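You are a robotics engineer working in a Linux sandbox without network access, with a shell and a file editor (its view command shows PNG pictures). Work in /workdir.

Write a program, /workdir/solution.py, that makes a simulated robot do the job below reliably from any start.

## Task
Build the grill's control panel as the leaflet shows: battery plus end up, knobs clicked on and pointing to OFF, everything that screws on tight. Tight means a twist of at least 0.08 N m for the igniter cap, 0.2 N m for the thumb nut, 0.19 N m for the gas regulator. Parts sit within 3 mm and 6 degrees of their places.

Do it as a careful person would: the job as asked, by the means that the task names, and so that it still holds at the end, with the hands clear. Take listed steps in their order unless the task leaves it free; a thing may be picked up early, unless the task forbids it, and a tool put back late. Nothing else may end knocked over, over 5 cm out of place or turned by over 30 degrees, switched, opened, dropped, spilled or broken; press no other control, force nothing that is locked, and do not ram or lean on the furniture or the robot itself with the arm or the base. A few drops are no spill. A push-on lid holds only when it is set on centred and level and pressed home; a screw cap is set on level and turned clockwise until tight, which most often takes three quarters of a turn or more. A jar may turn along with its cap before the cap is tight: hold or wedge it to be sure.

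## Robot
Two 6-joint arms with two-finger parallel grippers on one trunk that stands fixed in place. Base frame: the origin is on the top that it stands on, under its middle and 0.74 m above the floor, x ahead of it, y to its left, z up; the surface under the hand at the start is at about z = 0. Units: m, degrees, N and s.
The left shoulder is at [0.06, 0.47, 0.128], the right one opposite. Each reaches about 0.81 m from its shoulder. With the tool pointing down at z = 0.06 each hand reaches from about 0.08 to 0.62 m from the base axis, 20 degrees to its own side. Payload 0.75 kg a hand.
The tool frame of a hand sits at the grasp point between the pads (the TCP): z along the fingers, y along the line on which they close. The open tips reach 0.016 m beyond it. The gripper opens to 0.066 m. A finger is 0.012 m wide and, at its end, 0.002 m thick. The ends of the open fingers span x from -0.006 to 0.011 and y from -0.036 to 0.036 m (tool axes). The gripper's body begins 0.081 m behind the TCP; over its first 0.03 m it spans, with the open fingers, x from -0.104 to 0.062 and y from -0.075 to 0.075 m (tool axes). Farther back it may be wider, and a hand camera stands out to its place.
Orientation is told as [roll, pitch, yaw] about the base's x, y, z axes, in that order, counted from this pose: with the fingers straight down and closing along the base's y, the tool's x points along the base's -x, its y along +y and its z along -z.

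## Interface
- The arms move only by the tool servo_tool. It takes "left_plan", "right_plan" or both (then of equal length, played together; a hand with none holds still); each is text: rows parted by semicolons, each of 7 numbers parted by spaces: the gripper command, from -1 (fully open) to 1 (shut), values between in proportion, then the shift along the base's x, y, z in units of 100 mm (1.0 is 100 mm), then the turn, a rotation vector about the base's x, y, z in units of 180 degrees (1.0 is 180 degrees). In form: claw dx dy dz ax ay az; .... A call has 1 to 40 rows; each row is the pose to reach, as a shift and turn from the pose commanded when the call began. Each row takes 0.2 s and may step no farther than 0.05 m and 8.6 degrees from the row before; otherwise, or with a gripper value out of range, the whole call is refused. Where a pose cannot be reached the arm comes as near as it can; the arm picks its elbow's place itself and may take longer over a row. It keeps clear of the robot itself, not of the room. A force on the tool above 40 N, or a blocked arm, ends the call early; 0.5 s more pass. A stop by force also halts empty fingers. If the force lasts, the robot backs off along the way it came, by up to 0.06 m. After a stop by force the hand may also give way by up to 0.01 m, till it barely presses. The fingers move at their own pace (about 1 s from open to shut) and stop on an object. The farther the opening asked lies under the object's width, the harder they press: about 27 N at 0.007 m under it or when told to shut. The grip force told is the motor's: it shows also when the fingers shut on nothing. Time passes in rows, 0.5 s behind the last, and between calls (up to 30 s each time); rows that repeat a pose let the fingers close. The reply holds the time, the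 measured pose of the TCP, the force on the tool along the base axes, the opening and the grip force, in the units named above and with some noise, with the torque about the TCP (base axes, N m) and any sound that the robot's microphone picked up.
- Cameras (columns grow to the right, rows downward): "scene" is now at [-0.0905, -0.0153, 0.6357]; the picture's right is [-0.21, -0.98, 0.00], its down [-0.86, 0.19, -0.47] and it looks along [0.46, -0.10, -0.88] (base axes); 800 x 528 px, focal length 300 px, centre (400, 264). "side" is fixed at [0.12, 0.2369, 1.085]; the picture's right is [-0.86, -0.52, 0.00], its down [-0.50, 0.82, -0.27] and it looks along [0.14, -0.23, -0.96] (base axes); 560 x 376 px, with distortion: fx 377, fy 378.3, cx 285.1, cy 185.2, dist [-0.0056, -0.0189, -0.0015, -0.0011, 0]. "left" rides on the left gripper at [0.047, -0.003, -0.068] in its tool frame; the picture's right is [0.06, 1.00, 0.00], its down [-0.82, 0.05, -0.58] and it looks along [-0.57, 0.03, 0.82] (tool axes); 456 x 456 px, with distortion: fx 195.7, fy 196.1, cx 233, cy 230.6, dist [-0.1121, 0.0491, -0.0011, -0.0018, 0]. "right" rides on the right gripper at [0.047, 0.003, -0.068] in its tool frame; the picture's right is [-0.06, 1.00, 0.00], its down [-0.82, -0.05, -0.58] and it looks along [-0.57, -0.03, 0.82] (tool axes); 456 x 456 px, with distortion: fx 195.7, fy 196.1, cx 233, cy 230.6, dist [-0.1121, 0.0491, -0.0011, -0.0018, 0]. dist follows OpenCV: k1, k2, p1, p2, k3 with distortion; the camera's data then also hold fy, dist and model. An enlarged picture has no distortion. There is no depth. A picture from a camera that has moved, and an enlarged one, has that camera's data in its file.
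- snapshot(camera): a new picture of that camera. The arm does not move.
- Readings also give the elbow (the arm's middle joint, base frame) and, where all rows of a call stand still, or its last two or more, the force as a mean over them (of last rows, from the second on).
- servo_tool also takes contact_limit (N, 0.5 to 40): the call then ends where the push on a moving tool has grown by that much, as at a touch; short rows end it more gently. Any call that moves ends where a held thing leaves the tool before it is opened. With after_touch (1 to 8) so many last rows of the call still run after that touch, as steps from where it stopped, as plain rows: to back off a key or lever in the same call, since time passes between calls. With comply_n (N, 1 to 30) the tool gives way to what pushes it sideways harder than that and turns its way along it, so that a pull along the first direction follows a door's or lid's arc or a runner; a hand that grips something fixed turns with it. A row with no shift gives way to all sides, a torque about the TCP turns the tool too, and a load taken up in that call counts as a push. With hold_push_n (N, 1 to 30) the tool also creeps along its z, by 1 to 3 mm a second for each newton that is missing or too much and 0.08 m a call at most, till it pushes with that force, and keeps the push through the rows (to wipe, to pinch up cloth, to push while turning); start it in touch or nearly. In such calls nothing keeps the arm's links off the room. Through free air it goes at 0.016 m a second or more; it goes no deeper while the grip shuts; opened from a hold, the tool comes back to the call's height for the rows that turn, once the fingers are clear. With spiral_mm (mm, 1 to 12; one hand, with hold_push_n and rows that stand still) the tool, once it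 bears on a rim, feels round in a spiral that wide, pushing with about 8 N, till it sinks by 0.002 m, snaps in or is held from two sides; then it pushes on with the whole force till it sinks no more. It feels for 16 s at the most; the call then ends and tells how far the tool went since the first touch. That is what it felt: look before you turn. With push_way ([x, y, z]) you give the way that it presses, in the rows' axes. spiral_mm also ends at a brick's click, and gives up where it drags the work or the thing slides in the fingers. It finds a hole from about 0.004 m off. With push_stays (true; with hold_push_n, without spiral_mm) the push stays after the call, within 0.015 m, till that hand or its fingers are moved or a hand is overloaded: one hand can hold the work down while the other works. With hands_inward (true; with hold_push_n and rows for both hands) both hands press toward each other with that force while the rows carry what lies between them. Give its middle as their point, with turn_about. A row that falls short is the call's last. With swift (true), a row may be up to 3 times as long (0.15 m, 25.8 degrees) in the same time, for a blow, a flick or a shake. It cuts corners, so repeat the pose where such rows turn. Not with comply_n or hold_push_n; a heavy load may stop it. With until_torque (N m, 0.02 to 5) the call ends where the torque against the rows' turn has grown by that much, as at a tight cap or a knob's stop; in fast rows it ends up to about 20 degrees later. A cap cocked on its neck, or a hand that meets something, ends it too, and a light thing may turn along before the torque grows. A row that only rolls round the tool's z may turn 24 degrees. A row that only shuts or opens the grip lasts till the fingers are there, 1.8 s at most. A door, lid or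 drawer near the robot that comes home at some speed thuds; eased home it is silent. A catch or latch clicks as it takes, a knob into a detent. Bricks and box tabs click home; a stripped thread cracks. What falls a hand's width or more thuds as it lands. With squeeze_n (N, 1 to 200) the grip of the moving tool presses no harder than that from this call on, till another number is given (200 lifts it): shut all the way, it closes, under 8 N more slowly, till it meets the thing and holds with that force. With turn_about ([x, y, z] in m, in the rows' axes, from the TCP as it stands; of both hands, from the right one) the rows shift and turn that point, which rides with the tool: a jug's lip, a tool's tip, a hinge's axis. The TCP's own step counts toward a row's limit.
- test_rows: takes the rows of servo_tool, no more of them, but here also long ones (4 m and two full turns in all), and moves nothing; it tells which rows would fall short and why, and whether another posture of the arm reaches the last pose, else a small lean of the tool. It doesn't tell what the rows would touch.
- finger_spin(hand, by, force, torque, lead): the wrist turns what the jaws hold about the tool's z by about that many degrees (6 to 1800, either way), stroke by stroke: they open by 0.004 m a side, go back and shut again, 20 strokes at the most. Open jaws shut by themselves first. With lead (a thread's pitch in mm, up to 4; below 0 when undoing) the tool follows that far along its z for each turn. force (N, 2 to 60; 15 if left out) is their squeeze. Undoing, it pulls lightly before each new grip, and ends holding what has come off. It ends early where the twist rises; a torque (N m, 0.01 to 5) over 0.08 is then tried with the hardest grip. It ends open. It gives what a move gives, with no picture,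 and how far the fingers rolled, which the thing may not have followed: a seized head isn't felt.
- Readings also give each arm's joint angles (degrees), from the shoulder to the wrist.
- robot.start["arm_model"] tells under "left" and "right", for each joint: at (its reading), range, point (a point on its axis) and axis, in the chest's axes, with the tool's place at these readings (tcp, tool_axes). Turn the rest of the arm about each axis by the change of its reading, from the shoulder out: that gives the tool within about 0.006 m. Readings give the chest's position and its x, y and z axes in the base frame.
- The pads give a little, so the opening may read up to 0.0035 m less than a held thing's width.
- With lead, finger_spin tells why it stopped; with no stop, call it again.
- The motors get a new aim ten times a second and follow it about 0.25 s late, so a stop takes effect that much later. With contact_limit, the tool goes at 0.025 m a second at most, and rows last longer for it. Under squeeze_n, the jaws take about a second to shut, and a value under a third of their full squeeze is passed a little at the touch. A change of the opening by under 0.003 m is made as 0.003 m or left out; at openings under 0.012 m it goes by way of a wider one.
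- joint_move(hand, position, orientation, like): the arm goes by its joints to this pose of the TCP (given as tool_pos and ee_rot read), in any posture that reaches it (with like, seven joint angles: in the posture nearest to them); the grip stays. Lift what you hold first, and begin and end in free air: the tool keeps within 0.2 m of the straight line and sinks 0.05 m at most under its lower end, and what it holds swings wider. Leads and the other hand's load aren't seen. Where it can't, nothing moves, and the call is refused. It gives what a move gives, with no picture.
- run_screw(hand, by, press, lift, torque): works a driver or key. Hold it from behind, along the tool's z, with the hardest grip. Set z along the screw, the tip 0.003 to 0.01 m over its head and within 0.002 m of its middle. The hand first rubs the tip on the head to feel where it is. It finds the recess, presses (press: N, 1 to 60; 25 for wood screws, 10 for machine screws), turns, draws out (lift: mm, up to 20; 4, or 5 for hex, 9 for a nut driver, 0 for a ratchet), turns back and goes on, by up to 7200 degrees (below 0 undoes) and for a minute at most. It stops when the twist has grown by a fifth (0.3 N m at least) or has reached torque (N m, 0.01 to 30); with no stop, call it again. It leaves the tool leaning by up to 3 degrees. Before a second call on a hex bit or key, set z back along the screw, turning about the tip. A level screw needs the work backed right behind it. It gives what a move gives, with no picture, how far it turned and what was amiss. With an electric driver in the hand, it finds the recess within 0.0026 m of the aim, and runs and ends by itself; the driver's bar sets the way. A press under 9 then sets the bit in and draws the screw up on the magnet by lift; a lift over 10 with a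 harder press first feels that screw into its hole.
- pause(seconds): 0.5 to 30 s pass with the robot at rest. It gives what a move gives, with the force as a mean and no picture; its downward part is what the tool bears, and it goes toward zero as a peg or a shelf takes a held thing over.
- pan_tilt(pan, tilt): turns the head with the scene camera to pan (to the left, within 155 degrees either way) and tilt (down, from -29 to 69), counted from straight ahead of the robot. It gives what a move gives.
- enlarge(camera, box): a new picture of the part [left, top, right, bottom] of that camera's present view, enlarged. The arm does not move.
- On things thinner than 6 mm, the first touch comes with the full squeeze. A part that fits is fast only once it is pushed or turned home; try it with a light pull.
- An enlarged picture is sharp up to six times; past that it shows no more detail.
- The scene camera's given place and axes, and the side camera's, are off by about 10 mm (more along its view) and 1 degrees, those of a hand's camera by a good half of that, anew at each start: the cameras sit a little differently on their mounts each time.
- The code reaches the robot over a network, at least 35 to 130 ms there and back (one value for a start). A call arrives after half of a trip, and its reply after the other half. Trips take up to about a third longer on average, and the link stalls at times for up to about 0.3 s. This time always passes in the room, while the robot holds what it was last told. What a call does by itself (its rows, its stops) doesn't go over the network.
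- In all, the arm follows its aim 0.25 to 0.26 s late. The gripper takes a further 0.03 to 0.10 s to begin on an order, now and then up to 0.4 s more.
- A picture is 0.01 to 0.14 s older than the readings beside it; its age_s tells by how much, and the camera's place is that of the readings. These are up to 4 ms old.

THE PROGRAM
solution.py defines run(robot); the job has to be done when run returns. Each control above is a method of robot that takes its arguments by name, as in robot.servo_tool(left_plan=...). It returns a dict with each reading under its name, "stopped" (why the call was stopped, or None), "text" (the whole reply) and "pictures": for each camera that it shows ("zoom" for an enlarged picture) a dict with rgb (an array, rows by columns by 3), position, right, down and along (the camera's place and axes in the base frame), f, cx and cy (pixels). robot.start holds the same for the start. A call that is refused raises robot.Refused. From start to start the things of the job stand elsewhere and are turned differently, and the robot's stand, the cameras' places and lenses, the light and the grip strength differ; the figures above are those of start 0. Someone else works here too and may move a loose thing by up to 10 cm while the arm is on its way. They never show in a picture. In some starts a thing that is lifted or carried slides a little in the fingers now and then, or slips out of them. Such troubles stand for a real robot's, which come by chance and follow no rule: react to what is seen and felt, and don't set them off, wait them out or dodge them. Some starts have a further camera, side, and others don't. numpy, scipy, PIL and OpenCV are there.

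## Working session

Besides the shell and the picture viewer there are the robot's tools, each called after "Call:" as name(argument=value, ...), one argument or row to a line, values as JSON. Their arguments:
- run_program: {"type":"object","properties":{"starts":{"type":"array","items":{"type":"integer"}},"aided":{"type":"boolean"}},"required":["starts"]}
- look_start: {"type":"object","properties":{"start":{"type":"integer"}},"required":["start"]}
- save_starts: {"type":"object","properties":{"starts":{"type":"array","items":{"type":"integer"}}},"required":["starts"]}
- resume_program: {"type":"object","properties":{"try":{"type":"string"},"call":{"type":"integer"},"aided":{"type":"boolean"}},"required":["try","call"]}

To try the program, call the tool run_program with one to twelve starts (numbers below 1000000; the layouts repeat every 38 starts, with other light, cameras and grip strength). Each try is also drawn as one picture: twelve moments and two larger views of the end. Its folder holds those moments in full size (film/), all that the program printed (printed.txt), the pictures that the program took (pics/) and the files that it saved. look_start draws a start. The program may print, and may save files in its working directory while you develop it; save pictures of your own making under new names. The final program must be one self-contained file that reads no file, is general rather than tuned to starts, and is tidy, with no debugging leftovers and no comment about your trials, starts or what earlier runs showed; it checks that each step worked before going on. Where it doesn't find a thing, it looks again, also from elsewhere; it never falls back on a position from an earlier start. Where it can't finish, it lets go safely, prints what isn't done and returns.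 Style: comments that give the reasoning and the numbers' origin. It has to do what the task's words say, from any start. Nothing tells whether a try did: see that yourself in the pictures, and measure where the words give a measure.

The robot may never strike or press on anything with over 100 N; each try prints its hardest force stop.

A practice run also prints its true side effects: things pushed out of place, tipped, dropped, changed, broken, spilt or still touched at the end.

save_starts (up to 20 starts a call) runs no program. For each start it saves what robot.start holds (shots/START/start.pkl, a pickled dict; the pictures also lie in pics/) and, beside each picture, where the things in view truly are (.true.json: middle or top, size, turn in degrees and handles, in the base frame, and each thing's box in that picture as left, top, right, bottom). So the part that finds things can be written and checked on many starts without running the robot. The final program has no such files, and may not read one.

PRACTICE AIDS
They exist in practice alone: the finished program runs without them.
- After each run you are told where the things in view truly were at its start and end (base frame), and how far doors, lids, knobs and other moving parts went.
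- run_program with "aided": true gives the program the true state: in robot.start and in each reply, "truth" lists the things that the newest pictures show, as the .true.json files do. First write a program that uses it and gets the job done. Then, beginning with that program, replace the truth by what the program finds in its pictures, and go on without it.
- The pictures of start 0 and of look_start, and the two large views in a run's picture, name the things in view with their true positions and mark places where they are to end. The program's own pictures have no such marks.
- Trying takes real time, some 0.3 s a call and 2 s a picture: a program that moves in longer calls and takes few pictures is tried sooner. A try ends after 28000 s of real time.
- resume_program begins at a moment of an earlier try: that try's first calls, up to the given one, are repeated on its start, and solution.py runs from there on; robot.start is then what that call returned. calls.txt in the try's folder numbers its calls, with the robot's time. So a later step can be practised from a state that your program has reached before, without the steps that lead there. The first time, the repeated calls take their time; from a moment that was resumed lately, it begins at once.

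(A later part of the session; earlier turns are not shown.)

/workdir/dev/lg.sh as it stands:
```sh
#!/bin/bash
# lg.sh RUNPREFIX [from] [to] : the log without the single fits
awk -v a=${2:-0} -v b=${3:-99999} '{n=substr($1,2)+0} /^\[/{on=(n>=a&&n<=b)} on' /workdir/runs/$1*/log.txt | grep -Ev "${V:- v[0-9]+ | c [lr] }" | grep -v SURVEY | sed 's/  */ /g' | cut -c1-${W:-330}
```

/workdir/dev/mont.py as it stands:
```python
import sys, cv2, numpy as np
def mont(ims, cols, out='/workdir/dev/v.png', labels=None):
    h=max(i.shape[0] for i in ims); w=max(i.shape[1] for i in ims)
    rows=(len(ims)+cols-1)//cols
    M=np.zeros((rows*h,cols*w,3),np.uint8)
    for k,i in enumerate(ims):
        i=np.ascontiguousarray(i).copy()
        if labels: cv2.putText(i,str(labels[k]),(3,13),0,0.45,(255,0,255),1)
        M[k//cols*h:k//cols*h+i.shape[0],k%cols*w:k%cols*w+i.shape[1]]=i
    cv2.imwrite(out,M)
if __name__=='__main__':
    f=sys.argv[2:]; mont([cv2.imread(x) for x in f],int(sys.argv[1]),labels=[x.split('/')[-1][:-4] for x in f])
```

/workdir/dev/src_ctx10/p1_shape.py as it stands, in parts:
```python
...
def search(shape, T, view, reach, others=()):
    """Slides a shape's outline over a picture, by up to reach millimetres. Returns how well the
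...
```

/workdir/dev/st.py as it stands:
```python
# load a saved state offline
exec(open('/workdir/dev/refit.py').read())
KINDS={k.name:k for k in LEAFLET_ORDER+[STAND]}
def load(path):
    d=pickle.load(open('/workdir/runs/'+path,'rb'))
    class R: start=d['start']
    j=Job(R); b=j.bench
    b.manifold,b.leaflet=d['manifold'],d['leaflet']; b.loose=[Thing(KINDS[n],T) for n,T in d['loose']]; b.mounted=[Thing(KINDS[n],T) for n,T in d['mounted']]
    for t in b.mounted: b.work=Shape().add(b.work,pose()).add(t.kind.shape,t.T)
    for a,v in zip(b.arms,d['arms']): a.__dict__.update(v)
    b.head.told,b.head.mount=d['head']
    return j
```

```bash
cd /workdir; V='^$' W=200 dev/lg.sh 048_start86 1081 1146 | grep -vE " c [lr] " ; echo; V='^$' W=220 dev/lg.sh 048_start86 1274 1304 | grep -vE " c [lr] "; cat dev/t62.py dev/sv.py
```

```text
[1081] PICK knob left final False cost 192.94 w 33.5 [448.3 294.7 19.3] tilt 119.21 q [ -31.7 25.2 95.5 15.8 64.8 -115.3]
[1084] v339 sight sup 0.77 183 moved [-1.7 -1.1 1.2 -0.3 0.2 0.1]
[1084] replan [446.4 295.3 18.3] tilt 119.34 TRUE [-148.4 95.6 12. ] foot -9 yaw -15 tilt 119
[1086] PICK knob left final False cost 193.35 w 33.5 [446.4 295.3 18.3] tilt 119.34 q [ -31.7 25. 96. 15.8 64.5 -115.5]
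[1089] v340 sight sup 0.97 174 moved [ 0.1 0.2 0.1 0.1 -0. -0. ]
[1092] v341 sight sup 0.79 197 moved [ 0.1 0.1 0.7 0.8 -0.1 0.2]
[1096] v342 sight_held sup 0.88 188 moved [-0.1 0. 0.3 0. -0.4 -0.2]
[1096] v343 sight_held sup 0.9 188 moved [-3.1 0.2 5.3 0.1 47.2 -0.2]
[1096] held True [ 0.5 0. -0.9 0.2 -0.7 -0.2] w 32.9 true-est [3.3 2.3 0.1] 119
[1096] picked w 32.9 F 33.2 hold-nominal [ 0.5 0. -0.9 0.2 -0.7 -0.2]
[1096] SETDOWN [443.1 432.8 17. ] tilt 90.0
[1098] v344 sight_held sup 0.85 188 moved [-0. -0. 0. -0. 0.1 0.1]
[1098] v345 sight_held sup 0.88 188 moved [-2.7 -0.1 5. 5.5 47.4 4.8]
[1098] held True [ 0.4 0. -0.9 0.2 -0.6 -0.1] w 32.9 true-est [1.6 3.3 0. ] 90
[1102] lowered -1.57 [ 0.8 0. -0.1 -0.2 -0.2 -0. ] F [-6.3 1.1 7.3] TRUE [-285.4 94. 17. ] foot 0 yaw 167 tilt 89
[1106] v346 sight sup 0.26 183 moved [-3.5 -4.9 -1.2 -0. -0. 5.3]
[1106] set [ -4.2 -16.2 1.6 -32.1 -170.2 -44.1] tilt 118.62 TRUE [-271.5 90.8 12. ] foot -9 yaw -9 tilt 119
[1108] PICK knob left final False cost 158.96 w 33.5 [439. 416.7 18.6] tilt 118.62 q [ -28.7 25.8 105.4 41. 72. -132.5]
[1111] v347 sight sup 0.81 236 moved [-0.5 2.2 0.2 0.3 0. -0.4]
[1114] v348 sight sup 0.74 227 moved [ 0.1 -0.2 0.8 -0.3 0.2 0.4]
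[1119] v349 sight_held sup 0.77 177 moved [ 0.3 0.1 -0.1 -0. 0.2 0.2]
[1119] v350 sight_held sup 0.8 176 moved [-0.2 0.1 7.2 6.9 48.7 1.5]
[1119] held True [-0.3 0.1 -0.6 0.1 0.1 0.2] w 32.9 true-est [ 3. 1.5 -0.6] 119
[1119] picked w 32.9 F 33.2 hold-nominal [-0.3 0.1 -0.6 0.1 0.1 0.2]
[1119] SETDOWN [443. 427.2 10. ] tilt 36.0
[1121] v351 sight_held sup 0.7 177 moved [ 0. 0. 0. 0. -0.1 -0. ]
[1121] v352 sight_held sup 0.73 177 moved [-0.6 0. 6.8 7. 45.9 1.3]
[1121] held True [-0.2 0.1 -0.5 0.1 -0. 0.1] w 32.9 true-est [0.2 2.9 0.5] 37
[1125] lowered -1.1 [ 2. 1.1 0.4 -0.7 -0.2 0.4] F [ 2.5 1.2 10.2] TRUE [-287.4 95. 20. ] foot 0 yaw 157 tilt 36
[1129] v353 sight sup 0.74 189 moved [6.2 6.6 1.1 0.2 0. 1.7]
[1129] set [ 5.3 0.6 -8.9 -33.3 13.2 2.3] tilt 0.21 TRUE [-294.3 101.2 13. ] foot 0 yaw 159 tilt 0
[1131] PICK knob left final True cost 8.7 w 33 [448.3 427.8 1.1] tilt 0.21 q [ -5.9 16.8 107.7 0.2 55.6 -76.1]
[1134] v354 sight sup 0.69 238 moved [-0.9 0.6 -0.8 -0.4 -0.1 -0.2]
[1137] v355 sight sup 0.66 217 moved [ 0.1 0.2 0.4 -0.1 0.2 0.1]
[1141] v356 sight_held sup 0.64 158 moved [-0.1 0. 0. 0.1 -0. -0.3]
[1141] v357 sight_held sup 0.71 159 moved [11.5 0.2 7.7 3.1 49.8 -7.7]
[1141] held True [-0.1 0. -1.5 0.1 -0.2 0.1] w 32.2 true-est [ 0.9 2.5 -0.8] 0
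[1141] picked w 32.2 F 32.5 hold-nominal [-0.1 0. -1.5 0.1 -0.2 0.1]
[1141] ALIGN [67. 0. 67.7] q [ -53.8 30.1 72.2 -0.2 77.5 -144. ]
[1143] v358 sight_held sup 0.62 158 moved [-0.1 0. 0.1 0. -0. 0. ]
[1143] v359 sight_held sup 0.73 157 moved [11.7 0.1 7.2 3.7 49.6 -8. ]
[1143] held True [-0.2 0.1 -1. 0.3 1.5 -1.4] w 32.2 true-est [ 0.9 1.7 -2. ] 1
[1144] v360 sight_work sup 0.93 1264 moved [-1.6 0. 1.2 -0.1 0.1 0.5]
[1145] v361 sight_seat sup 0.97 60 moved [-0.1 -0.4 -0. 0. 0. -0. ]
[1146] aligned [-1.9 0.6 29.1 0.5 0.3 0. ] hold-nominal [-0.2 0.1 -1. 0.3 1.5 -1.4] TRUE [ 67. -2.2 112. ] foot 99 yaw 178 tilt 2
[1146] BIAS knob -2.24 -0.82

[1274] PICK battery right final True cost 33.47 w 14 [ 476.6 -113.9 -0.2] tilt 0.38 q [ 42.2 40.1 61.5 -3.8 74.9 -137. ]
[1277] v424 sight sup 0.85 211 moved [-3.5 0.8 0.1 0.4 0.1 -0.1]
[1281] v425 sight sup 0.93 211 moved [-0. 0. -0.3 0.1 -0.1 -0. ]
[1285] v426 sight_held sup 0.52 139 moved [ 0.1 -0. 0.1 -0. -0.1 -0. ]
[1285] v427 sight_held sup 0.87 148 moved [15.1 -0.2 18.1 0. 27.9 -0. ]
[1285] held True [-17.9 -0.2 -3.7 0.1 -20.1 -0.4] w 12.4 true-est [10. -0.8 -1.7] 1
[1285] picked w 12.4 F 32.8 hold-nominal [-17.9 -0.2 -3.7 0.1 -20.1 -0.4]
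[1285] ALIGN [133. 0. 30.] q [ 65.4 30.6 76.1 -22.5 58.8 -119.9]
[1287] v428 sight_held sup 0.56 59 moved [-0.1 -0. -0. 0. -0.1 0. ]
[1287] v429 sight_held sup 0.92 139 moved [46. -0.9 33.9 -0.1 68.1 2.3]
[1287] held True [ 1.3 -1.1 -2.7 1.1 0. 1.4] w 12.4 true-est [-1.2 0.8 -0.1] 20
[1288] v430 sight_work sup 0.75 710 moved [-1.7 1.1 0.9 -0. 0.2 0.1]
[1289] v431 sight_seat sup 0.38 37 moved [0.4 0.3 0. 0. 0. 0. ]
[1290] aligned [ 1.1 -0.3 80.5 1.6 -1.1 -0.4] hold-nominal [ 1.3 -1.1 -2.7 1.1 0. 1.4] TRUE [133. -0.3 136. ] foot 111 yaw -160 tilt 2
[1290] BOTCH battery -4.5 3.24
[1292] v432 sight_held sup 0.96 139 moved [-0. 0.1 -0.1 -0. -0.1 -0. ]
[1292] held True [ 1.3 -1.1 -2.8 1.1 -0.1 1.4] w 12.4 true-est [-0.8 0.3 0.3] 2
[1296] hover [-0.6 0.7 -0.2 -0. 0.3 0.3] el 44.72 TRUE [133.1 3.7 101. ] foot 76 yaw -159 tilt 1
[1297] lowered 41.53 [ 1.6 1. 41.5 0.6 -0.6 -0.1] F [ 5.8 11.1 8.1] TRUE [133.1 5.7 97. ] foot 72 yaw -160 tilt 1
[1298] SUNK battery False
[1302] v433 sight_work sup 0.83 906 moved [-2.5 0.9 0.1 0.1 0.4 0.4]
[1303] v434 inspect sup 0.34 87 moved [-0. 0.5 0. -0.2 -0. 0. ]
[1303] v435 inspect sup 0.67 87 moved [ 0.3 0.5 0.3 -0.2 0.6 0. ]
[1303] v436 inspect sup 0.22 86 moved [ 0. 0.1 0.7 -0. -0.4 -0. ]
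[1303] v437 inspect sup 0.33 87 moved [-0. -0.4 0. -0.2 -0. 0. ]
[1303] v438 inspect sup 0.25 87 moved [ 0.2 0.2 0. 0.3 0.1 -0. ]
[1303] v439 inspect sup 0.67 87 moved [ 1.3 0.5 0.5 -0.2 0.6 0.2]
[1303] v440 inspect sup 0.28 94 moved [ 0.1 0.3 -0.3 -0.1 0. 0.1]
[1303] v441 inspect sup 0.35 124 moved [ 0.6 0.4 -0.5 -0.1 0.1 0.1]
[1303] v442 inspect sup 0.28 94 moved [-0. 0. 0.2 -0.5 -0.1 0. ]
[1303] v443 inspect sup 0.37 126 moved [ 0.1 -0. 0.6 -0.8 1.5 0. ]
[1303] v444 inspect sup 0.62 94 moved [-1.2 -6.4 -4.9 2.9 7.2 -0.7]
[1303] inspected [-0.5 1.3 0.5 -0.6 -0.2 0.2] misfit 0.66
[1303] MOUNTED battery TRUE [ 124.2 -164.2 7. ] foot -2 yaw 179 tilt 90
[1303] STATE 14 t None
exec(open('/workdir/dev/st.py').read())
import glob,re,sys,os
def logged(run,n):
    d=pickle.load(open(f'/workdir/runs/{run}/views/{n}.pkl','rb'))
    v=View(dict(rgb=cv2.imread(f'/workdir/runs/{run}/views/{n}.jpg')[...,::-1],f=d['f'],cx=d['cx'],cy=d['cy']),d['camera'])
    return v,d
if __name__=='__main__':
  for run in sorted(glob.glob('/workdir/runs/04[0-4]*')):
    run=run.split('/')[-1]
    if not os.path.exists(f'/workdir/runs/{run}/log.txt'): continue
    j=load(run+'/state0.pkl'); out=[]
    for l in open(f'/workdir/runs/{run}/log.txt'):
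        m=re.search(r' v(\d+) sight sup',l)
        if m:
            v,d=logged(run,int(m[1]))
            if d['kind']=='panel':
                o=[(fingers_shape(round(d['width'])),d['tool'],1.5)]
                cov=v.silhouette(PANEL.shape,d['T'],5)|v.silhouette(o[0][0],d['tool'],5)|v.silhouette(MANIFOLD,j.bench.manifold,5)|~table_mask(v)
                wood=np.median(v.tint[~cov if (~cov).mean()>.02 else cov],axis=0)
                out.append(f"{m[1]}:{d['sup']:.2f}/{paint_match(v,PANEL.shape,d['T'],wood,o):.2f}")
    print(run,*out)
# sv.py RUN cols n1 n2 ... : overlay pictures of logged fits
import sys,pickle,glob,cv2,numpy as np
sys.path.insert(0,'/workdir/dev')
from mont import mont
run=glob.glob(f'/workdir/runs/{sys.argv[1]}*')[0]; ims=[]; lab=[]
for n in sys.argv[3:]:
    raw=n.endswith('r'); n=n.rstrip('r')
    im=cv2.imread(f'{run}/views/{n}.jpg'); d=pickle.load(open(f'{run}/views/{n}.pkl','rb'))
    if not raw:
        for a,ok in zip(d['px'],d['ok']): cv2.circle(im,(int(a[0]*16),int(a[1]*16)),9,(0,255,0) if ok else (255,0,255),-1,cv2.LINE_AA,4)
    ims.append(im); lab.append(f"{n} {d['who']} {d['sup']:.2f}")
mont(ims,int(sys.argv[2]),labels=lab)
```

```bash
cd /workdir; python3 dev/sv.py 048_start86 4 346 347 353 354 424 425 426 427 428 429 435 435r
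```

```text
(no output)
```

View /workdir/dev/v.png

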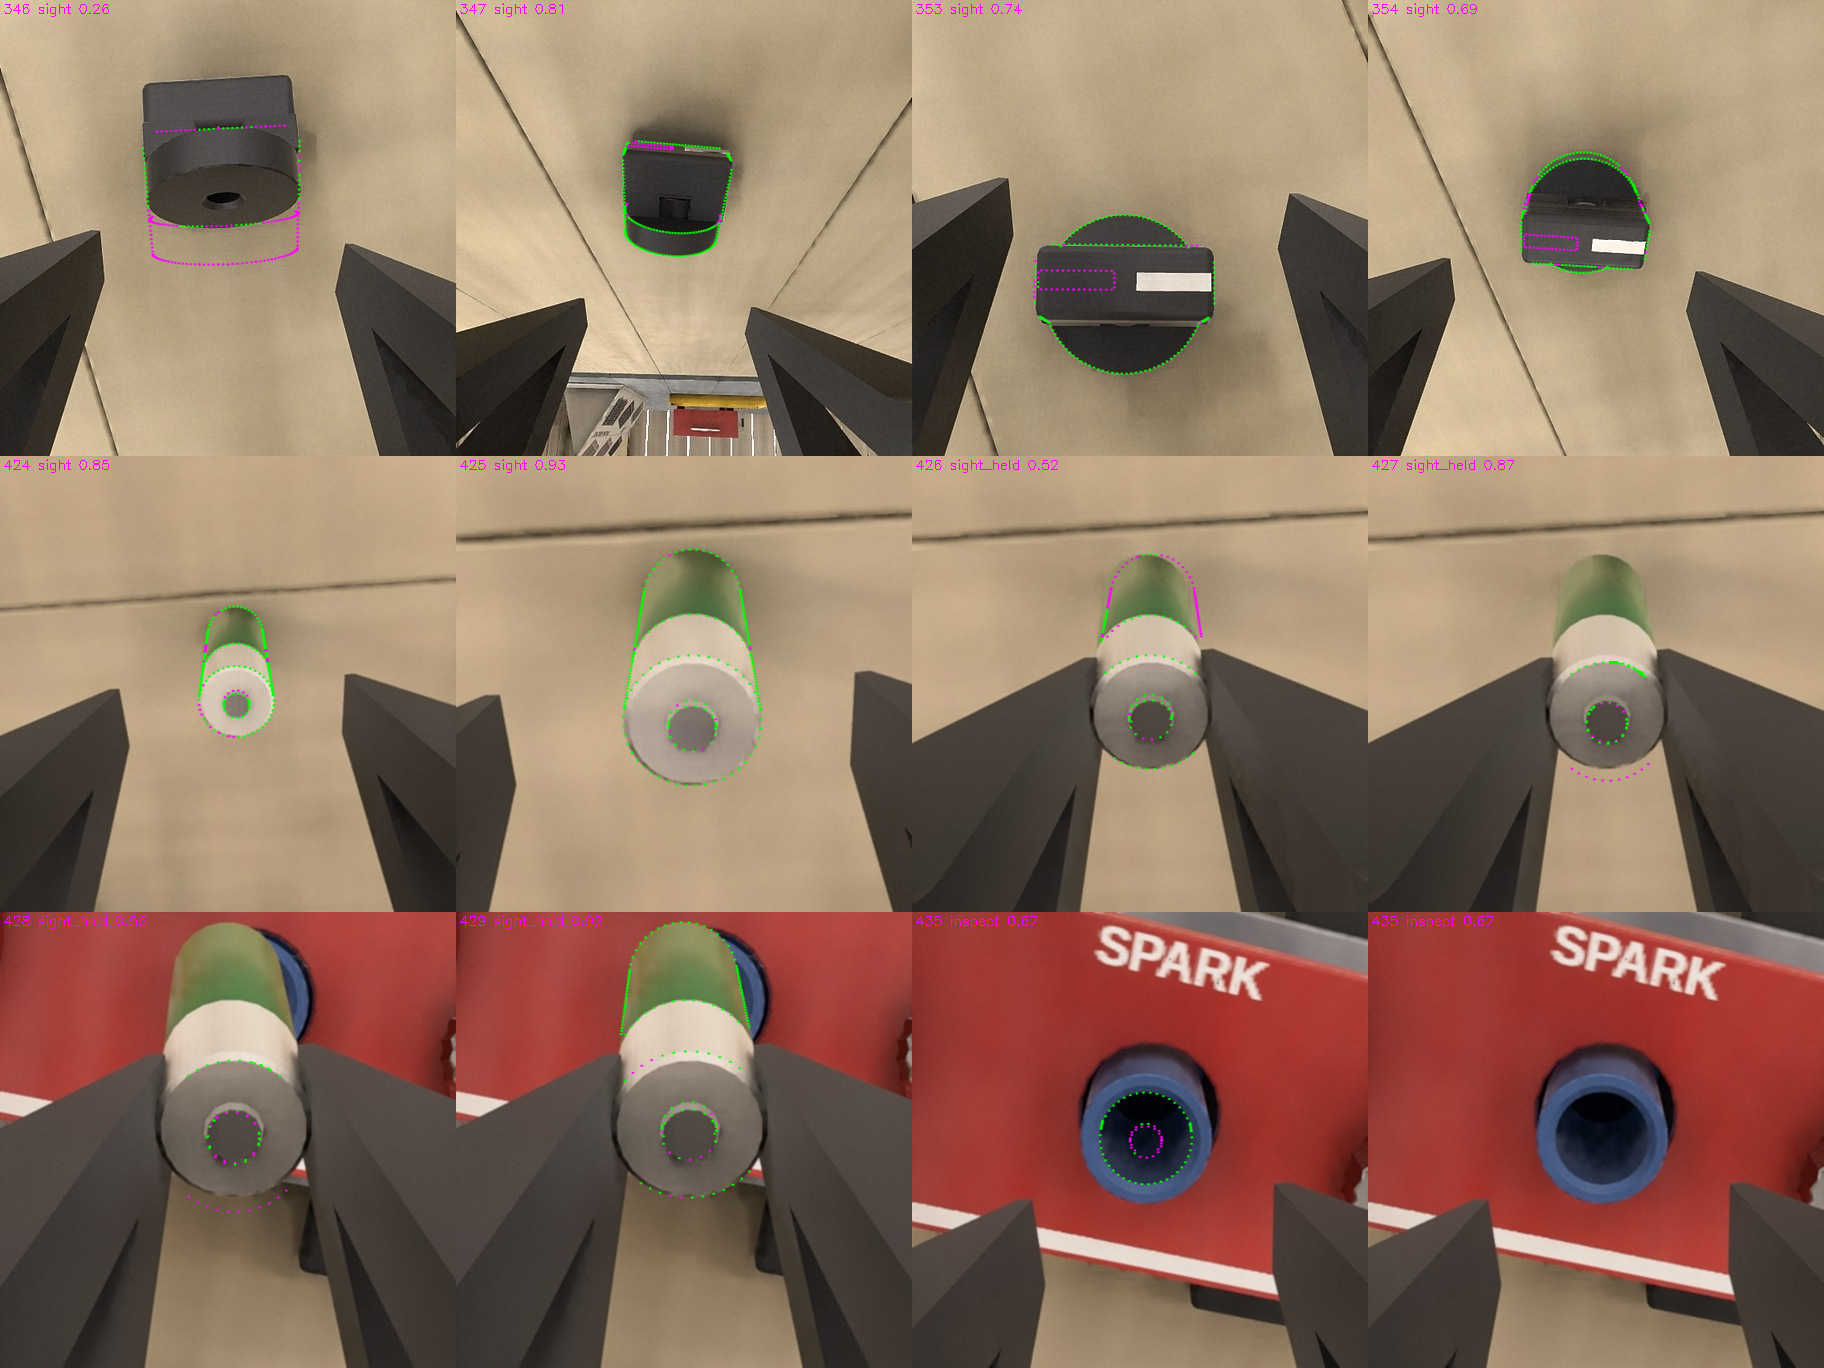

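```bash
cd /workdir; for s in 89 88; do echo == $s; grep -E "BOTCH (knob|bez)|SETBACK|MOUNTED (bez|knob)|inspected|PICK knob|REFASTEN|on work|SEEK|stopped|  ! " runs/048_start$s*/log.txt | sed 's/  */ /g' | cut -c1-170 | awk '/BOTCH bez/{on=1} on' | head -48; done
```

```text
== 89
[736] BOTCH bezel 2.0 -5.41
[745] SETBACK the bezel has turned in the fingers TRUE [-56. 1. 77.] foot 58 yaw 118 tilt 25
[831] inspected [ 0.5 0.3 0.1 -0.1 0.3 0. ] misfit 0.26
[831] MOUNTED bezel TRUE [-56. -0. 60.] foot 53 yaw -29 tilt 0
[850] BOTCH bezel 6.03 -1.12
[859] SETBACK the bezel has turned in the fingers TRUE [ 5. -1.2 77. ] foot 61 yaw 44 tilt 17
[942] inspected [-0.3 0.3 0.2 -0. 0.2 0. ] misfit 0.22
[942] MOUNTED bezel TRUE [ 4. 0.9 60. ] foot 53 yaw 47 tilt 0
[1001] inspected [-0.1 -0.6 3.5 0. 0. 0. ] misfit 0.03
[1001] MOUNTED bezel TRUE [66. -0.3 64. ] foot 53 yaw 97 tilt 11
[1003] PICK knob right final True cost 12.24 w 33 [ 454.5 -433.1 -0.8] tilt 0.24 q [ 3.1 15.5 110.4 4.7 50.8 133.1]
[1020] BOTCH knob 5.15 -0.4
[1032] ! servo_tool {} (right hand): the force on the tool passed its limit at 40 N (t {}
[1037] inspected [-1. 0.3 8.8 -3.1 32.6 1.1] misfit 32.79
[1037] SETBACK the knob does not sit in its place TRUE [-51. 0.8 89. ] foot 68 yaw -1 tilt 31
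[1072] REFASTEN
[1076] inspected [-1. 0.3 9.4 -3. 32.2 1.3] misfit 32.38
[1088] inspected [-1.2 0.5 9. -2.5 21.5 -0.8] misfit 21.61
[1088] SETBACK the knob does not sit in its place TRUE [-51. 1.8 89. ] foot 68 yaw -3 tilt 32
[1125] REFASTEN
[1129] inspected [-1. 0.7 9.7 -5.7 32.4 0.3] misfit 32.94
[1142] inspected [ 3.2 1.8 15.3 -3.1 24.3 -4.4] misfit 24.84
[1142] MOUNTED knob TRUE [-51. 1.8 89. ] foot 66 yaw -5 tilt 35
[1144] PICK knob right final True cost 9.84 w 33 [ 505.3 -352.5 -0.5] tilt 0.08 q [14.7 28.5 88.6 -0. 62.9 16.6]
[1161] BOTCH knob -4.43 4.3
[1176] inspected [ 5.7 0.3 13.8 -9.6 7.5 1. ] misfit 12.27
[1176] SETBACK the knob does not sit in its place TRUE [-27.5 15. 77. ] foot 51 yaw 142 tilt 121
[1219] REFASTEN
[1223] inspected [ 5.5 -0.7 11.6 -9.7 11.3 1.1] misfit 14.9
[1223] SETBACK the knob has come off TRUE [-27.5 15. 77. ] foot 51 yaw 142 tilt 121
[1229] SETBACK the knob is not where it was TRUE [-27.5 15. 77. ] foot 51 yaw 142 tilt 121
[1230] ! test_rows {} {'right hand would fall short': 'row 20, 21, 22, 23, 24, 25, 26, 27, 28, 29, 30 (row 20: the arm would meet the other arm; short by 0.023 m and 4.0 
[1235] ! test_rows {} {'right hand would fall short': 'row 23, 24, 25, 26, 27, 28, 29, 30 (row 23: the arm would meet the other arm; short by 0.016 m and 2.0 degrees; no 
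[1236] ! test_rows {} {'right hand would fall short': 'row 22, 23, 24, 25, 26, 27, 28, 29, 30 (row 22: the arm would meet the other arm; short by 0.02 m and 2.0 degrees; 
[1237] ! test_rows {} {'right hand would fall short': 'row 19, 20, 21, 22, 23, 24, 25, 26, 27, 28, 29, 30 (row 19: the arm would meet the other arm; short by 0.013 m and 
[1238] ! test_rows {} {'right hand would fall short': 'row 19, 20, 21, 22, 23, 24, 25, 26, 27, 28, 29, 30 (row 19: the arm would meet the other arm; short by 0.01 m and 2
[1243] SETBACK the knob is not where it was TRUE [-27.5 15. 77. ] foot 51 yaw 142 tilt 121
[1244] ! test_rows {} {'right hand would fall short': 'row 20, 21, 22, 23, 24, 25, 26, 27, 28, 29, 30 (row 20: the arm would meet the other arm; short by 0.029 m and 0.0 
[1253] SETBACK the knob is not where it was TRUE [-27.5 15. 77. ] foot 51 yaw 142 tilt 121
[1253] on work False [12.4 -0.2 92.4] 15.09 TRUE [-27.5 15. 77. ] foot 51 yaw 142 tilt 121
[1294] PICK knob right final True cost 10.05 w 33 [ 273.8 -316.3 -0.6] tilt 0.19 q [ 35.5 -2.5 135.4 0. 47.4 19.1]
[1320] ! servo_tool {} {'heard': 'snap'}
[1325] inspected [-0.8 0.2 -0.5 0.1 0.1 -0.3] misfit 0.36
[1325] MOUNTED knob TRUE [ 4. 0.9 81. ] foot 68 yaw 1 tilt 0
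[1328] PICK knob left final False cost 221.31 w 33.5 [386.8 -5.5 23.8] tilt 123.17 q [ -44.3 50.5 53.3 -31.1 78.5 -124.7]
[1331] SETBACK the knob is not where it was TRUE [-29.4 17. 77. ] foot 51 yaw 144 tilt 114
[1370] PICK knob left final False cost 229.08 w 33.5 [388.2 -3.5 23.8] tilt 115.56 q [-37.4 45.4 75.6 -64.9 65.5 73.1]
[1373] SETBACK the knob is not where it was TRUE [-29.4 17. 77. ] foot 51 yaw 144 tilt 114
== 88
[735] BOTCH bezel 0.11 5.23
[751] inspected [-0.7 0.1 -0.4 0.1 0.2 -0. ] misfit 0.23
[751] MOUNTED bezel TRUE [-58.1 0. 60. ] foot 53 yaw 104 tilt 0
[767] BOTCH bezel -4.47 -3.0
[783] inspected [-0.4 0.1 -0.1 -0.1 0.7 0. ] misfit 0.72
[783] MOUNTED bezel TRUE [ 4. -0.2 60. ] foot 53 yaw 60 tilt 0
[821] inspected [-0.1 -0. -0.4 -0.1 0.1 0. ] misfit 0.14
[821] MOUNTED bezel TRUE [66.1 0.5 60. ] foot 53 yaw 93 tilt 0
[824] PICK knob left final True cost 31.88 w 33 [128.3 49.9 -0.5] tilt 0.26 q [-73.1 21.7 101.7 -17.8 56.7 -83.8]
[839] BOTCH knob 6.17 -1.27
[854] inspected [ 6.2 0.1 14.2 -5.6 -1. 0.1] misfit 5.7
[854] SETBACK the knob does not sit in its place TRUE [-24.9 -16.7 76. ] foot 50 yaw 150 tilt 118
[881] REFASTEN
[885] SETBACK the knob does not show in its seat TRUE [-24.9 -16.7 76. ] foot 50 yaw 150 tilt 118
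[893] SETBACK the knob is not where it was TRUE [-24.9 -16.7 76. ] foot 50 yaw 150 tilt 118
[894] ! test_rows {} {'right hand would fall short': 'row 21, 22, 23, 24, 25, 26, 27, 28, 29, 30 (row 21: the arm would meet the other arm; short by 0.032 m and 4.0 degre
[898] SETBACK the knob is not where it was TRUE [-24.9 -16.7 76. ] foot 50 yaw 150 tilt 118
[899] ! test_rows {} {'right hand would fall short': 'row 21, 22, 23, 24, 25, 26, 27, 28, 29, 30 (row 21: the arm would meet the other arm; short by 0.037 m and 7.0 degre
[900] ! test_rows {} {'right hand would fall short': 'row 21, 22, 23, 24, 25, 26, 27, 28, 29, 30 (row 21: the arm would meet the other arm; short by 0.037 m and 3.0 degre
[904] SETBACK the knob is not where it was TRUE [-24.9 -16.7 76. ] foot 50 yaw 150 tilt 118
[904] on work False [-51.4 -0.2 95.7] 5.81 TRUE [-24.9 -16.7 76. ] foot 50 yaw 150 tilt 118
[940] PICK knob right final True cost 32.35 w 33 [ 469.4 -246.8 -0.7] tilt 0.23 q [ 37.6 32.6 84.1 -20.8 70. -66.2]
[962] ! servo_tool {} {'heard': 'snap'}
[967] inspected [-0.4 -0.1 0.3 0.2 0.1 -0.5] misfit 0.58
[967] MOUNTED knob TRUE [-58.1 0. 81. ] foot 68 yaw 0 tilt 0
[969] PICK knob right final True cost 14.38 w 33 [ 209.4 -286. -0.7] tilt 0.47 q [ 56.3 -6.5 140.3 -7.1 47.9 -68.3]
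[984] BOTCH knob 0.86 5.73
[994] ! servo_tool {} (right hand): the force on the tool passed its limit at 40 N (t {}
[999] inspected [ -3.6 3.1 17.8 7. -15.6 -4.1] misfit 17.57
[999] SETBACK the knob does not sit in its place TRUE [-24.2 -21.8 73. ] foot 49 yaw 163 tilt 111
[1032] REFASTEN
[1036] inspected [-4.8 2.1 14. 3.3 -5.2 -0.5] misfit 6.2
[1036] SETBACK the knob has come off TRUE [-24.2 -21.8 73. ] foot 49 yaw 163 tilt 111
[1044] SETBACK the knob is not where it was TRUE [-24.2 -21.8 73. ] foot 49 yaw 163 tilt 111
[1045] ! test_rows {} {'left hand would fall short': 'row 20, 21, 22, 23, 24, 25, 26, 27, 28, 29, 30 (row 20: the arm would meet the other arm; short by 0.016 m and 0.0 d
[1049] SETBACK the knob is not where it was TRUE [-24.2 -21.8 73. ] foot 49 yaw 163 tilt 111
[1053] SETBACK the knob is not where it was TRUE [-24.2 -21.8 73. ] foot 49 yaw 163 tilt 111
[1053] on work False [-1. 0. 96.] 6.12 TRUE [-24.2 -21.8 73. ] foot 49 yaw 163 tilt 111
[1091] PICK knob left final False cost 189.58 w 33.5 [399.7 44.9 23.8] tilt 119.15 q [-49.7 49.5 49.5 -3.7 85.8 142.4]
[1096] PICK knob left final False cost 195.35 w 33.5 [408.5 34.5 18.7] tilt 119.19 q [-51.3 44.5 59.6 -0. 72.8 0.9]
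[1121] PICK knob left final False cost 153.55 w 33.5 [300.8 401. 17.3] tilt 118.42 q [ 11.5 11. 130.5 -34. 67.4 -33.5]
[1144] PICK knob left final True cost 9.61 w 33 [302.3 383.7 0.9] tilt 0.43 q [ -19.3 -4.5 137.3 0.6 47.1 -102. ]
[1169] ! servo_tool {} {'heard': 'snap'}
[1174] inspected [ 0.4 0.2 -1. -0. 0.1 -0.7] misfit 0.68
[1174] MOUNTED knob TRUE [ 5. -0.3 81. ] foot 68 yaw 0 tilt 0
[1174] SEEK knob
[1329] PICK knob left final False cost 175.4 w 33.5 [281.6 206.6 14.1] tilt 77.39 q [-70.8 2.8 146. 88.9 32.8 13.6]
[1338] PICK knob left final False cost 177.99 w 33.5 [281.5 203.7 14.7] tilt 78.58 q [-73. 4.5 145.8 91.1 36.5 9.8]
```

```bash
cd /workdir; V='^$' W=170 dev/lg.sh 048_start89 958 1001 | grep -vE " c [lr] "; cat dev/st.py; cat src/p4_bench.py
```

```text
[958] v274 sight_work sup 0.79 915 moved [-0.8 0.6 0.2 0.1 -0.7 -0.6]
[959] aligned [ 0.8 -0.7 46.5 0.1 0.2 -0. ] hold-nominal [-0.6 -0.2 -1.4 -0.1 -0.2 0.2] TRUE [ 68.1 0.6 106. ] foot 99 yaw 94 tilt 0
[959] BIAS bezel -1.83 1.9
[961] v275 sight_held sup 0.94 144 moved [-0. 0.1 0. -0. 0. -0. ]
[961] held True [-0.6 -0.1 -1.3 -0.1 -0.2 0.2] w 41.8 true-est [2.4 0.1 2.3] 1
[965] hover [ 0.9 -0.2 0.3 -0.2 -0. -0.2] el 58.35 TRUE [66. -1.3 93. ] foot 86 yaw 94 tilt 1
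[968] lowered -5.93 [-0.1 -0.6 12.1 -0.1 0.1 -0.1] F [-4.4 -5.1 -0.2] TRUE [66. -1.3 72. ] foot 65 yaw 94 tilt 0
[968] SUNK bezel True
[970] v276 sight_held sup 0.93 145 moved [ 0.1 -0. -0.1 0. 0. 0. ]
[970] held True [-0.6 -0.1 -1.5 -0.1 -0.2 0.2] w 41.8 true-est [2.8 0.3 2.2] 1
[972] hover [-0.3 0.4 -0.6 -0.1 0.2 -0.3] el 61.37 TRUE [65. -2.3 68. ] foot 61 yaw 94 tilt 1
[973] lowered 2.59 [ 1.1 -0.1 3.9 0.7 0.3 0.1] F [ 4.3 1.3 13.4] TRUE [65. -1.3 65. ] foot 56 yaw 95 tilt 4
[976] v277 sight_held sup 0.88 146 moved [ 1. -0. -0.9 -0.1 0.1 -0.1]
[976] v278 sight_held sup 0.87 146 moved [ 6.5 -0. 8.5 0.1 46.3 -0.4]
[976] held True [ 0.4 -0.1 -2.3 -0.2 -0.2 0.1] w 41.9 true-est [3. 0.1 1.4] 4
[977] hover [ 0.4 0.3 0.7 0.2 -0.1 0.1] el 60.93 TRUE [65. -0.3 70. ] foot 61 yaw 95 tilt 4
[978] lowered 3.9 [-0.2 0.2 5.3 0.6 0.1 -0.2] F [-3.3 -5.1 11. ] TRUE [65. -0.3 65. ] foot 56 yaw 95 tilt 4
[981] v279 sight_held sup 0.83 146 moved [ 0. -0. -0. 0. 0. 0.]
[981] v280 sight_held sup 0.84 146 moved [ 6. 0. 8.7 0. 51.6 -0.1]
[981] held True [ 0.4 -0.1 -2.4 -0.2 -0.2 0.1] w 41.9 true-est [2. 0.4 2. ] 4
[982] hover [ 0.2 -0.5 -1.6 -0.2 0.3 0.2] el 61.54 TRUE [66. -2.3 67. ] foot 59 yaw 95 tilt 3
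[983] lowered 3.56 [ 1.2 0.2 4.9 0.5 0.2 -0.2] F [ 4.3 1.5 14.7] TRUE [65. -2.3 65. ] foot 55 yaw 95 tilt 6
[986] v281 sight_held sup 0.76 146 moved [ 0.4 0.1 -0.3 0.1 -0. 0.1]
[986] v282 sight_held sup 0.84 147 moved [ 5.4 -0. 7.5 -0.1 43.3 0.3]
[986] held True [ 0.6 -0.1 -3.6 -0.2 -4.9 0.3] w 41.8 true-est [ 2.8 -0.2 2. ] 5
[989] hover [ 0.1 -0.8 -1. -0.4 0. -0.1] el 57.18 TRUE [65. -2.3 67. ] foot 56 yaw 96 tilt 9
[990] lowered 3.66 [0.3 0.1 5. 0.7 0.1 0.3] F [ 3.5 2.1 13.2] TRUE [64. -1.2 65. ] foot 56 yaw 98 tilt 6
[993] v283 sight_held sup 0.79 145 moved [ 0. 0.1 -0.3 -0. 0. -0. ]
[993] v284 sight_held sup 0.86 147 moved [ 5.3 0.1 8.7 -0.1 55.2 0.1]
[993] held True [ 0.6 -0.1 -3.9 -0.2 -4.9 0.3] w 41.7 true-est [2.9 0.5 2.4] 6
[994] hover [-0.4 -0. 1.5 -0. -0. 0.5] el 57.85 TRUE [66. -2.3 70. ] foot 61 yaw 98 tilt 6
[995] lowered 3.71 [ 0.8 0.5 5.1 0.5 0. -0.5] F [ 6.9 5. 15.1] TRUE [66. -0.3 65. ] foot 55 yaw 97 tilt 6
[996] SUNK bezel False
[1000] v285 sight_work sup 0.85 536 moved [-1.7 0.4 -0.7 -0.4 -0.4 -0.3]
[1001] v286 inspect sup 0.69 168 moved [-0.5 0.1 2.5 0. -0. 0. ]
[1001] v287 inspect sup 0.66 169 moved [-1.4 0.1 2.4 0. -0. 0. ]
[1001] v288 inspect sup 0.73 169 moved [ 0.3 0.1 2.6 0. -0. 0. ]
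[1001] v289 inspect sup 0.66 168 moved [-0.5 -0.9 2.4 0. -0. 0. ]
[1001] v290 inspect sup 0.68 168 moved [-0.5 1. 2.5 0. -0. 0. ]
[1001] v291 inspect sup 0.79 169 moved [-0.7 0.1 3.3 0. 0. 0. ]
[1001] v292 inspect sup 0.81 169 moved [-0.7 0.1 -1.5 0. -0. 0. ]
[1001] v293 inspect sup 0.81 169 moved [-0.6 0.1 -6.3 0. -0. 0. ]
[1001] v294 inspect sup 0.78 169 moved [-0.6 0.2 -0.5 0.8 -0.4 0. ]
[1001] v295 inspect sup 0.79 169 moved [-0.5 0.2 -6.3 0.5 -0.8 0. ]
[1001] inspected [-0.1 -0.6 3.5 0. 0. 0. ] misfit 0.03
[1001] MOUNTED bezel TRUE [66. -0.3 64. ] foot 53 yaw 97 tilt 11
[1001] STATE 10 t None
# load a saved state offline
exec(open('/workdir/dev/refit.py').read())
KINDS={k.name:k for k in LEAFLET_ORDER+[STAND]}
def load(path):
    d=pickle.load(open('/workdir/runs/'+path,'rb'))
    class R: start=d['start']
    j=Job(R); b=j.bench
    b.manifold,b.leaflet=d['manifold'],d['leaflet']; b.loose=[Thing(KINDS[n],T) for n,T in d['loose']]; b.mounted=[Thing(KINDS[n],T) for n,T in d['mounted']]
    for t in b.mounted: b.work=Shape().add(b.work,pose()).add(t.kind.shape,t.T)
    for a,v in zip(b.arms,d['arms']): a.__dict__.update(v)
    b.head.told,b.head.mount=d['head']
    return j


# ---------------------------------------------------------------------------------------------
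# The bench: where the manifold is, and how far the arms and cameras are off
# ---------------------------------------------------------------------------------------------

# How far each joint may read off: these make up the 2 to 6 degrees that the tool is said to be off.
JOINT_SPREAD = np.array([1.0, 0.7, 0.8, 2.2, 1.5, 3.0])


class Bench:
    def __init__(self, robot):
        self.robot = robot
        self.arms = [Arm(robot, side) for side in ("left", "right")]
        self.head = Head(robot)
        self.random = np.random.default_rng(0)
        self.manifold = self.leaflet = None
        self.loose = []                     # things on the table
        self.mounted = []                   # things on the manifold, with poses in its frame
        self.work = MANIFOLD                # the manifold with all that is on it

    def scenery(self, but=None):
        """Everything that stands about, as (shape, pose)."""
        return [(self.work, self.manifold), (LEAFLET, self.leaflet), (ROBOT, pose())] + [
            (thing.kind.shape, thing.T) for thing in self.loose if thing is not but]

    def spot_manifold(self):
        """Finds the manifold in a wide picture, however it is turned."""
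        view = self.head.look(corners((150, 520), (-380, 420), [0]))
        guesses = [pose((330, y, 0), Z * yaw) for y in (-120, 20, 160) for yaw in range(0, 360, 3)]
        rough = locate(self.work, guesses, view, 130, (20, 20, 10, 1, 1, 5), tries=5)
        view = self.head.look(carry(rough.T, MANIFOLD.bounds(25)))
        found = locate(self.work, [spun(rough.T, yaw) for yaw in (-2, 0, 2)], view, 25, (20, 20, 10, 1, 1, 5))
        if found.support < 0.45:
            raise Setback("the manifold is not to be seen")
        # The camera's height is off, the table's is not: slide the manifold along the line of sight onto it.
        self.manifold = pose(view.at_height(view.project(found.T[:3, 3]), 0), Z * yaw_of(found.T))
        return view, found.T

    def check_manifold(self):
        """Looks whether the manifold still stands where it stood, and follows it if not."""
        view = self.head.look(carry(self.manifold, self.work.bounds(40)))
        found = locate(self.work, [self.manifold], view, 6, (5, 5, 1, 0.2, 0.2, 1))
        if found.support < 0.5:
            self.spot_manifold()
        elif np.abs(gap(self.manifold, found.T)[[0, 1, 5]] * (1, 1, 3)).max() > 3:
            self.manifold = pose(found.T[:3, 3] * (1, 1, 0), Z * yaw_of(found.T))

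    def spot_leaflet(self):
        """Finds the leaflet, which stands behind the manifold. Its grid of pictures also fits
        one column aside, though only in part, so many places are tried."""
        view = self.head.look(carry(self.manifold, corners((-340, 340), (150, 450), (0, 270))))
        for xs, ys, turn in ((120, (200, 240, 280), 12), (240, (160, 220, 280, 340), 30)):
            guesses = [self.manifold @ pose((x, y, 0), Z * yaw)
                       for x in range(-xs, xs + 1, 40) for y in ys for yaw in range(-turn, turn + 1, 2)]
            found = locate(LEAFLET, guesses, view, 40, (20, 20, 3, 1, 1, 4), tries=12)
            if found.support > 0.7:
                break
        self.leaflet = found.T

    def viewpoints(self, arm):
        """Four poses well above the manifold that see much of it and differ in every joint."""
        along = carry(self.manifold, corners(np.linspace(-200, 200, 11), [0], [30]))
        chosen = []
        for wanted in [(0, 0, 190), (75, 20, 150), (-75, -10, 150), (0, -20, 140)]:
            roll, tilt, height = wanted
            options = []
            for x, y in itertools.product(range(-180, 181, 45), range(-120, 61, 30)):
                at = carry(self.manifold, (x, y, height))
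                T = hand_pose(at, roll + yaw_of(self.manifold) + 90, tilt)
                if arm.leeway(T) > 8 and length((at - arm.shoulder)[:2]) > 260:
                    p = carry(inv(T @ arm.mount), along)
                    u, v = p[:, 0] / p[:, 2], p[:, 1] / p[:, 2]
                    seen = (p[:, 2] > 0) & (np.abs(u) < 0.9) & (v > -0.9) & ((v < -0.2) | (np.abs(u) < 0.3))
                    options.append(((seen / p[:, 2]).sum(), T))
            chosen += [max(options, key=lambda each: each[0])[1]] if options else []
        return chosen

    def calibrate(self):
        """Solves for both arms' joint errors and the manifold's place, from its pose in several pictures."""
        for arm in self.arms:
            arm.run(arm.sweep(arm.tool, arm.rest))
            arm.find_camera()
        head_view, in_head_view = self.spot_manifold()
        spotted, sights = self.manifold, []
        spread = np.r_[JOINT_SPREAD, JOINT_SPREAD, 15, 15, 1.5]
        state, covariance = np.zeros(15), np.diag(spread ** 2)

        def manifold_at(x):
            return moved(spotted, np.r_[x[12:14], 0, 0, 0, x[14]])

        def camera_at(x, k, read):
            return self.arms[k].place(read + x[6 * k:6 * k + 6]) @ self.arms[k].mount

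        def misses(x):
            # A sight is good to about 1 mm and a third of a degree.
            return np.concatenate([x / spread] + [
                gap(manifold_at(x) @ near, camera_at(x, k, read) @ seen @ near) * np.repeat((1, 3), 3)
                for k, read, seen, near in sights])

        for k, arm in enumerate(self.arms):
            count = len(sights)
            for T in self.viewpoints(arm):
                arm.run(arm.sweep(arm.tool, T))
                view = arm.look(carry(self.manifold, MANIFOLD.bounds(10)))
                guesses = [view.camera @ inv(camera_at(x, k, arm.read)) @ manifold_at(x)
                           for x in self.random.multivariate_normal(state, covariance, 40)]
                found = locate(MANIFOLD, guesses, view, 30, (15, 15, 15, 5, 5, 5), [arm.fingers()], tries=4)
                if found.support < 0.55:
                    continue
                near = pose((np.clip(carry(inv(found.T), view.camera[:3, 3])[0], -150, 150), 0, 30))
                sights.append((k, arm.read, inv(view.camera) @ found.T, near))
                solved = least_squares(misses, state, loss="soft_l1", f_scale=2)
                state, covariance = solved.x, np.linalg.inv(solved.jac.T @ solved.jac)
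                self.manifold = manifold_at(state)
                self.arms[0].error, self.arms[1].error = state[:6], state[6:12]
            arm.run(arm.sweep(arm.tool, arm.rest))
            if len(sights) < count + 2:
                raise Setback(f"the {arm.side} camera does not show the manifold clearly")
        self.head.find_camera(head_view, MANIFOLD, self.manifold, in_head_view)
```

```bash
cd /workdir; cat > dev/t70.py <<'E'
import glob,re,collections,numpy as np
D=collections.defaultdict(list); n2=collections.Counter()
for f in sorted(glob.glob('/workdir/runs/0[34]*/log.txt')):
    run=f.split('/')[-2]
    if run<'030': continue
    last=None; sunk=[]
    for l in open(f):
        if ' inspected [' in l: last=np.array(re.search(r'inspected \[([^\]]*)\]',l)[1].split(),float); mis=float(l.split()[-1])
        if 'SUNK bezel' in l: sunk.append(l.split()[-1])
        if 'PICK' in l: sunk=[]
        m=re.search(r'MOUNTED (.*?) TRUE \[([^\]]*)\].*tilt (\d+)',l)
        if m and last is not None:
            t=np.array(m[2].split(),float); D[m[1]].append((last[2],t[2],int(m[3]),mis,run))
            if m[1]=='bezel':
                n2[tuple(sunk),t[2]]+=1
                if 'False' in sunk: print(run,sunk,t,last)
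for k,v in D.items():
    z=np.array([x[0] for x in v]); t=np.array([x[1] for x in v]); good=abs(t-np.median(t))<1.5
    print(k,len(v),'z good pct',np.percentile(z[good],[0,1,50,99,100]).round(1),'misfit max',np.percentile([x[3] for x in v],[99,100]).round(1),'bad',[x for x,g in zip(v,good) if not g][:5])
print(n2)
E
python3 dev/t70.py
```

```text
048_start85 ['False', 'True'] [-56.   0.  60.] [ 1.  -0.   0.4 -0.   0.2 -0. ]
048_start85 ['False', 'True'] [ 6.  1. 60.] [ 1.2  0.1  0.4 -0.1  0.3 -0. ]
048_start87 ['True', 'False'] [67.  0. 60.] [ 0.3 -0.3  0.5  0.1  0.1  0. ]
048_start88 ['False', 'True'] [-58.1   0.   60. ] [-0.7  0.1 -0.4  0.1  0.2 -0. ]
048_start89 ['True', 'False'] [66.  -0.3 64. ] [-0.1 -0.6  3.5  0.   0.   0. ]
valve 119 z good pct [-1.6 -1.1  0.   3.1  3.3] misfit max [1.6 1.9] bad []
igniter 39 z good pct [-0.9 -0.9 -0.4  2.8  2.9] misfit max [1. 1.] bad []
panel 34 z good pct [-0.4 -0.4  0.1  2.   2. ] misfit max [4.7 4.8] bad []
thumb nut 56 z good pct [-0.5 -0.4  0.4  3.1  3.3] misfit max [2.4 2.6] bad []
bezel 81 z good pct [-0.9 -0.6  0.1  3.1  3.4] misfit max [1.7 3. ] bad [(np.float64(2.3), np.float64(66.0), 180, 0.09, '037_start11'), (np.float64(3.5), np.float64(64.0), 11, 0.03, '048_start89')]
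knob 77 z good pct [-1.4 -1.4 -0.4  3.6  3.7] misfit max [ 7.  24.8] bad [(np.float64(6.6), np.float64(86.0), 0, 0.41, '037_start11'), (np.float64(15.3), np.float64(89.0), 35, 24.84, '048_start89')]
battery 23 z good pct [-0.2 -0.2  0.6  3.5  3.5] misfit max [0.7 0.7] bad [(np.float64(0.5), np.float64(7.0), 90, 0.66, '048_start86')]
igniter cap 23 z good pct [-2.  -1.9 -0.3  0.8  0.8] misfit max [1.5 1.6] bad []
Counter({(('True', 'True'), np.float64(60.0)): 58, ((), np.float64(60.0)): 17, (('False', 'True'), np.float64(60.0)): 3, ((), np.float64(66.0)): 1, (('True', 'False'), np.float64(60.0)): 1, (('True', 'False'), np.float64(64.0)): 1})
```

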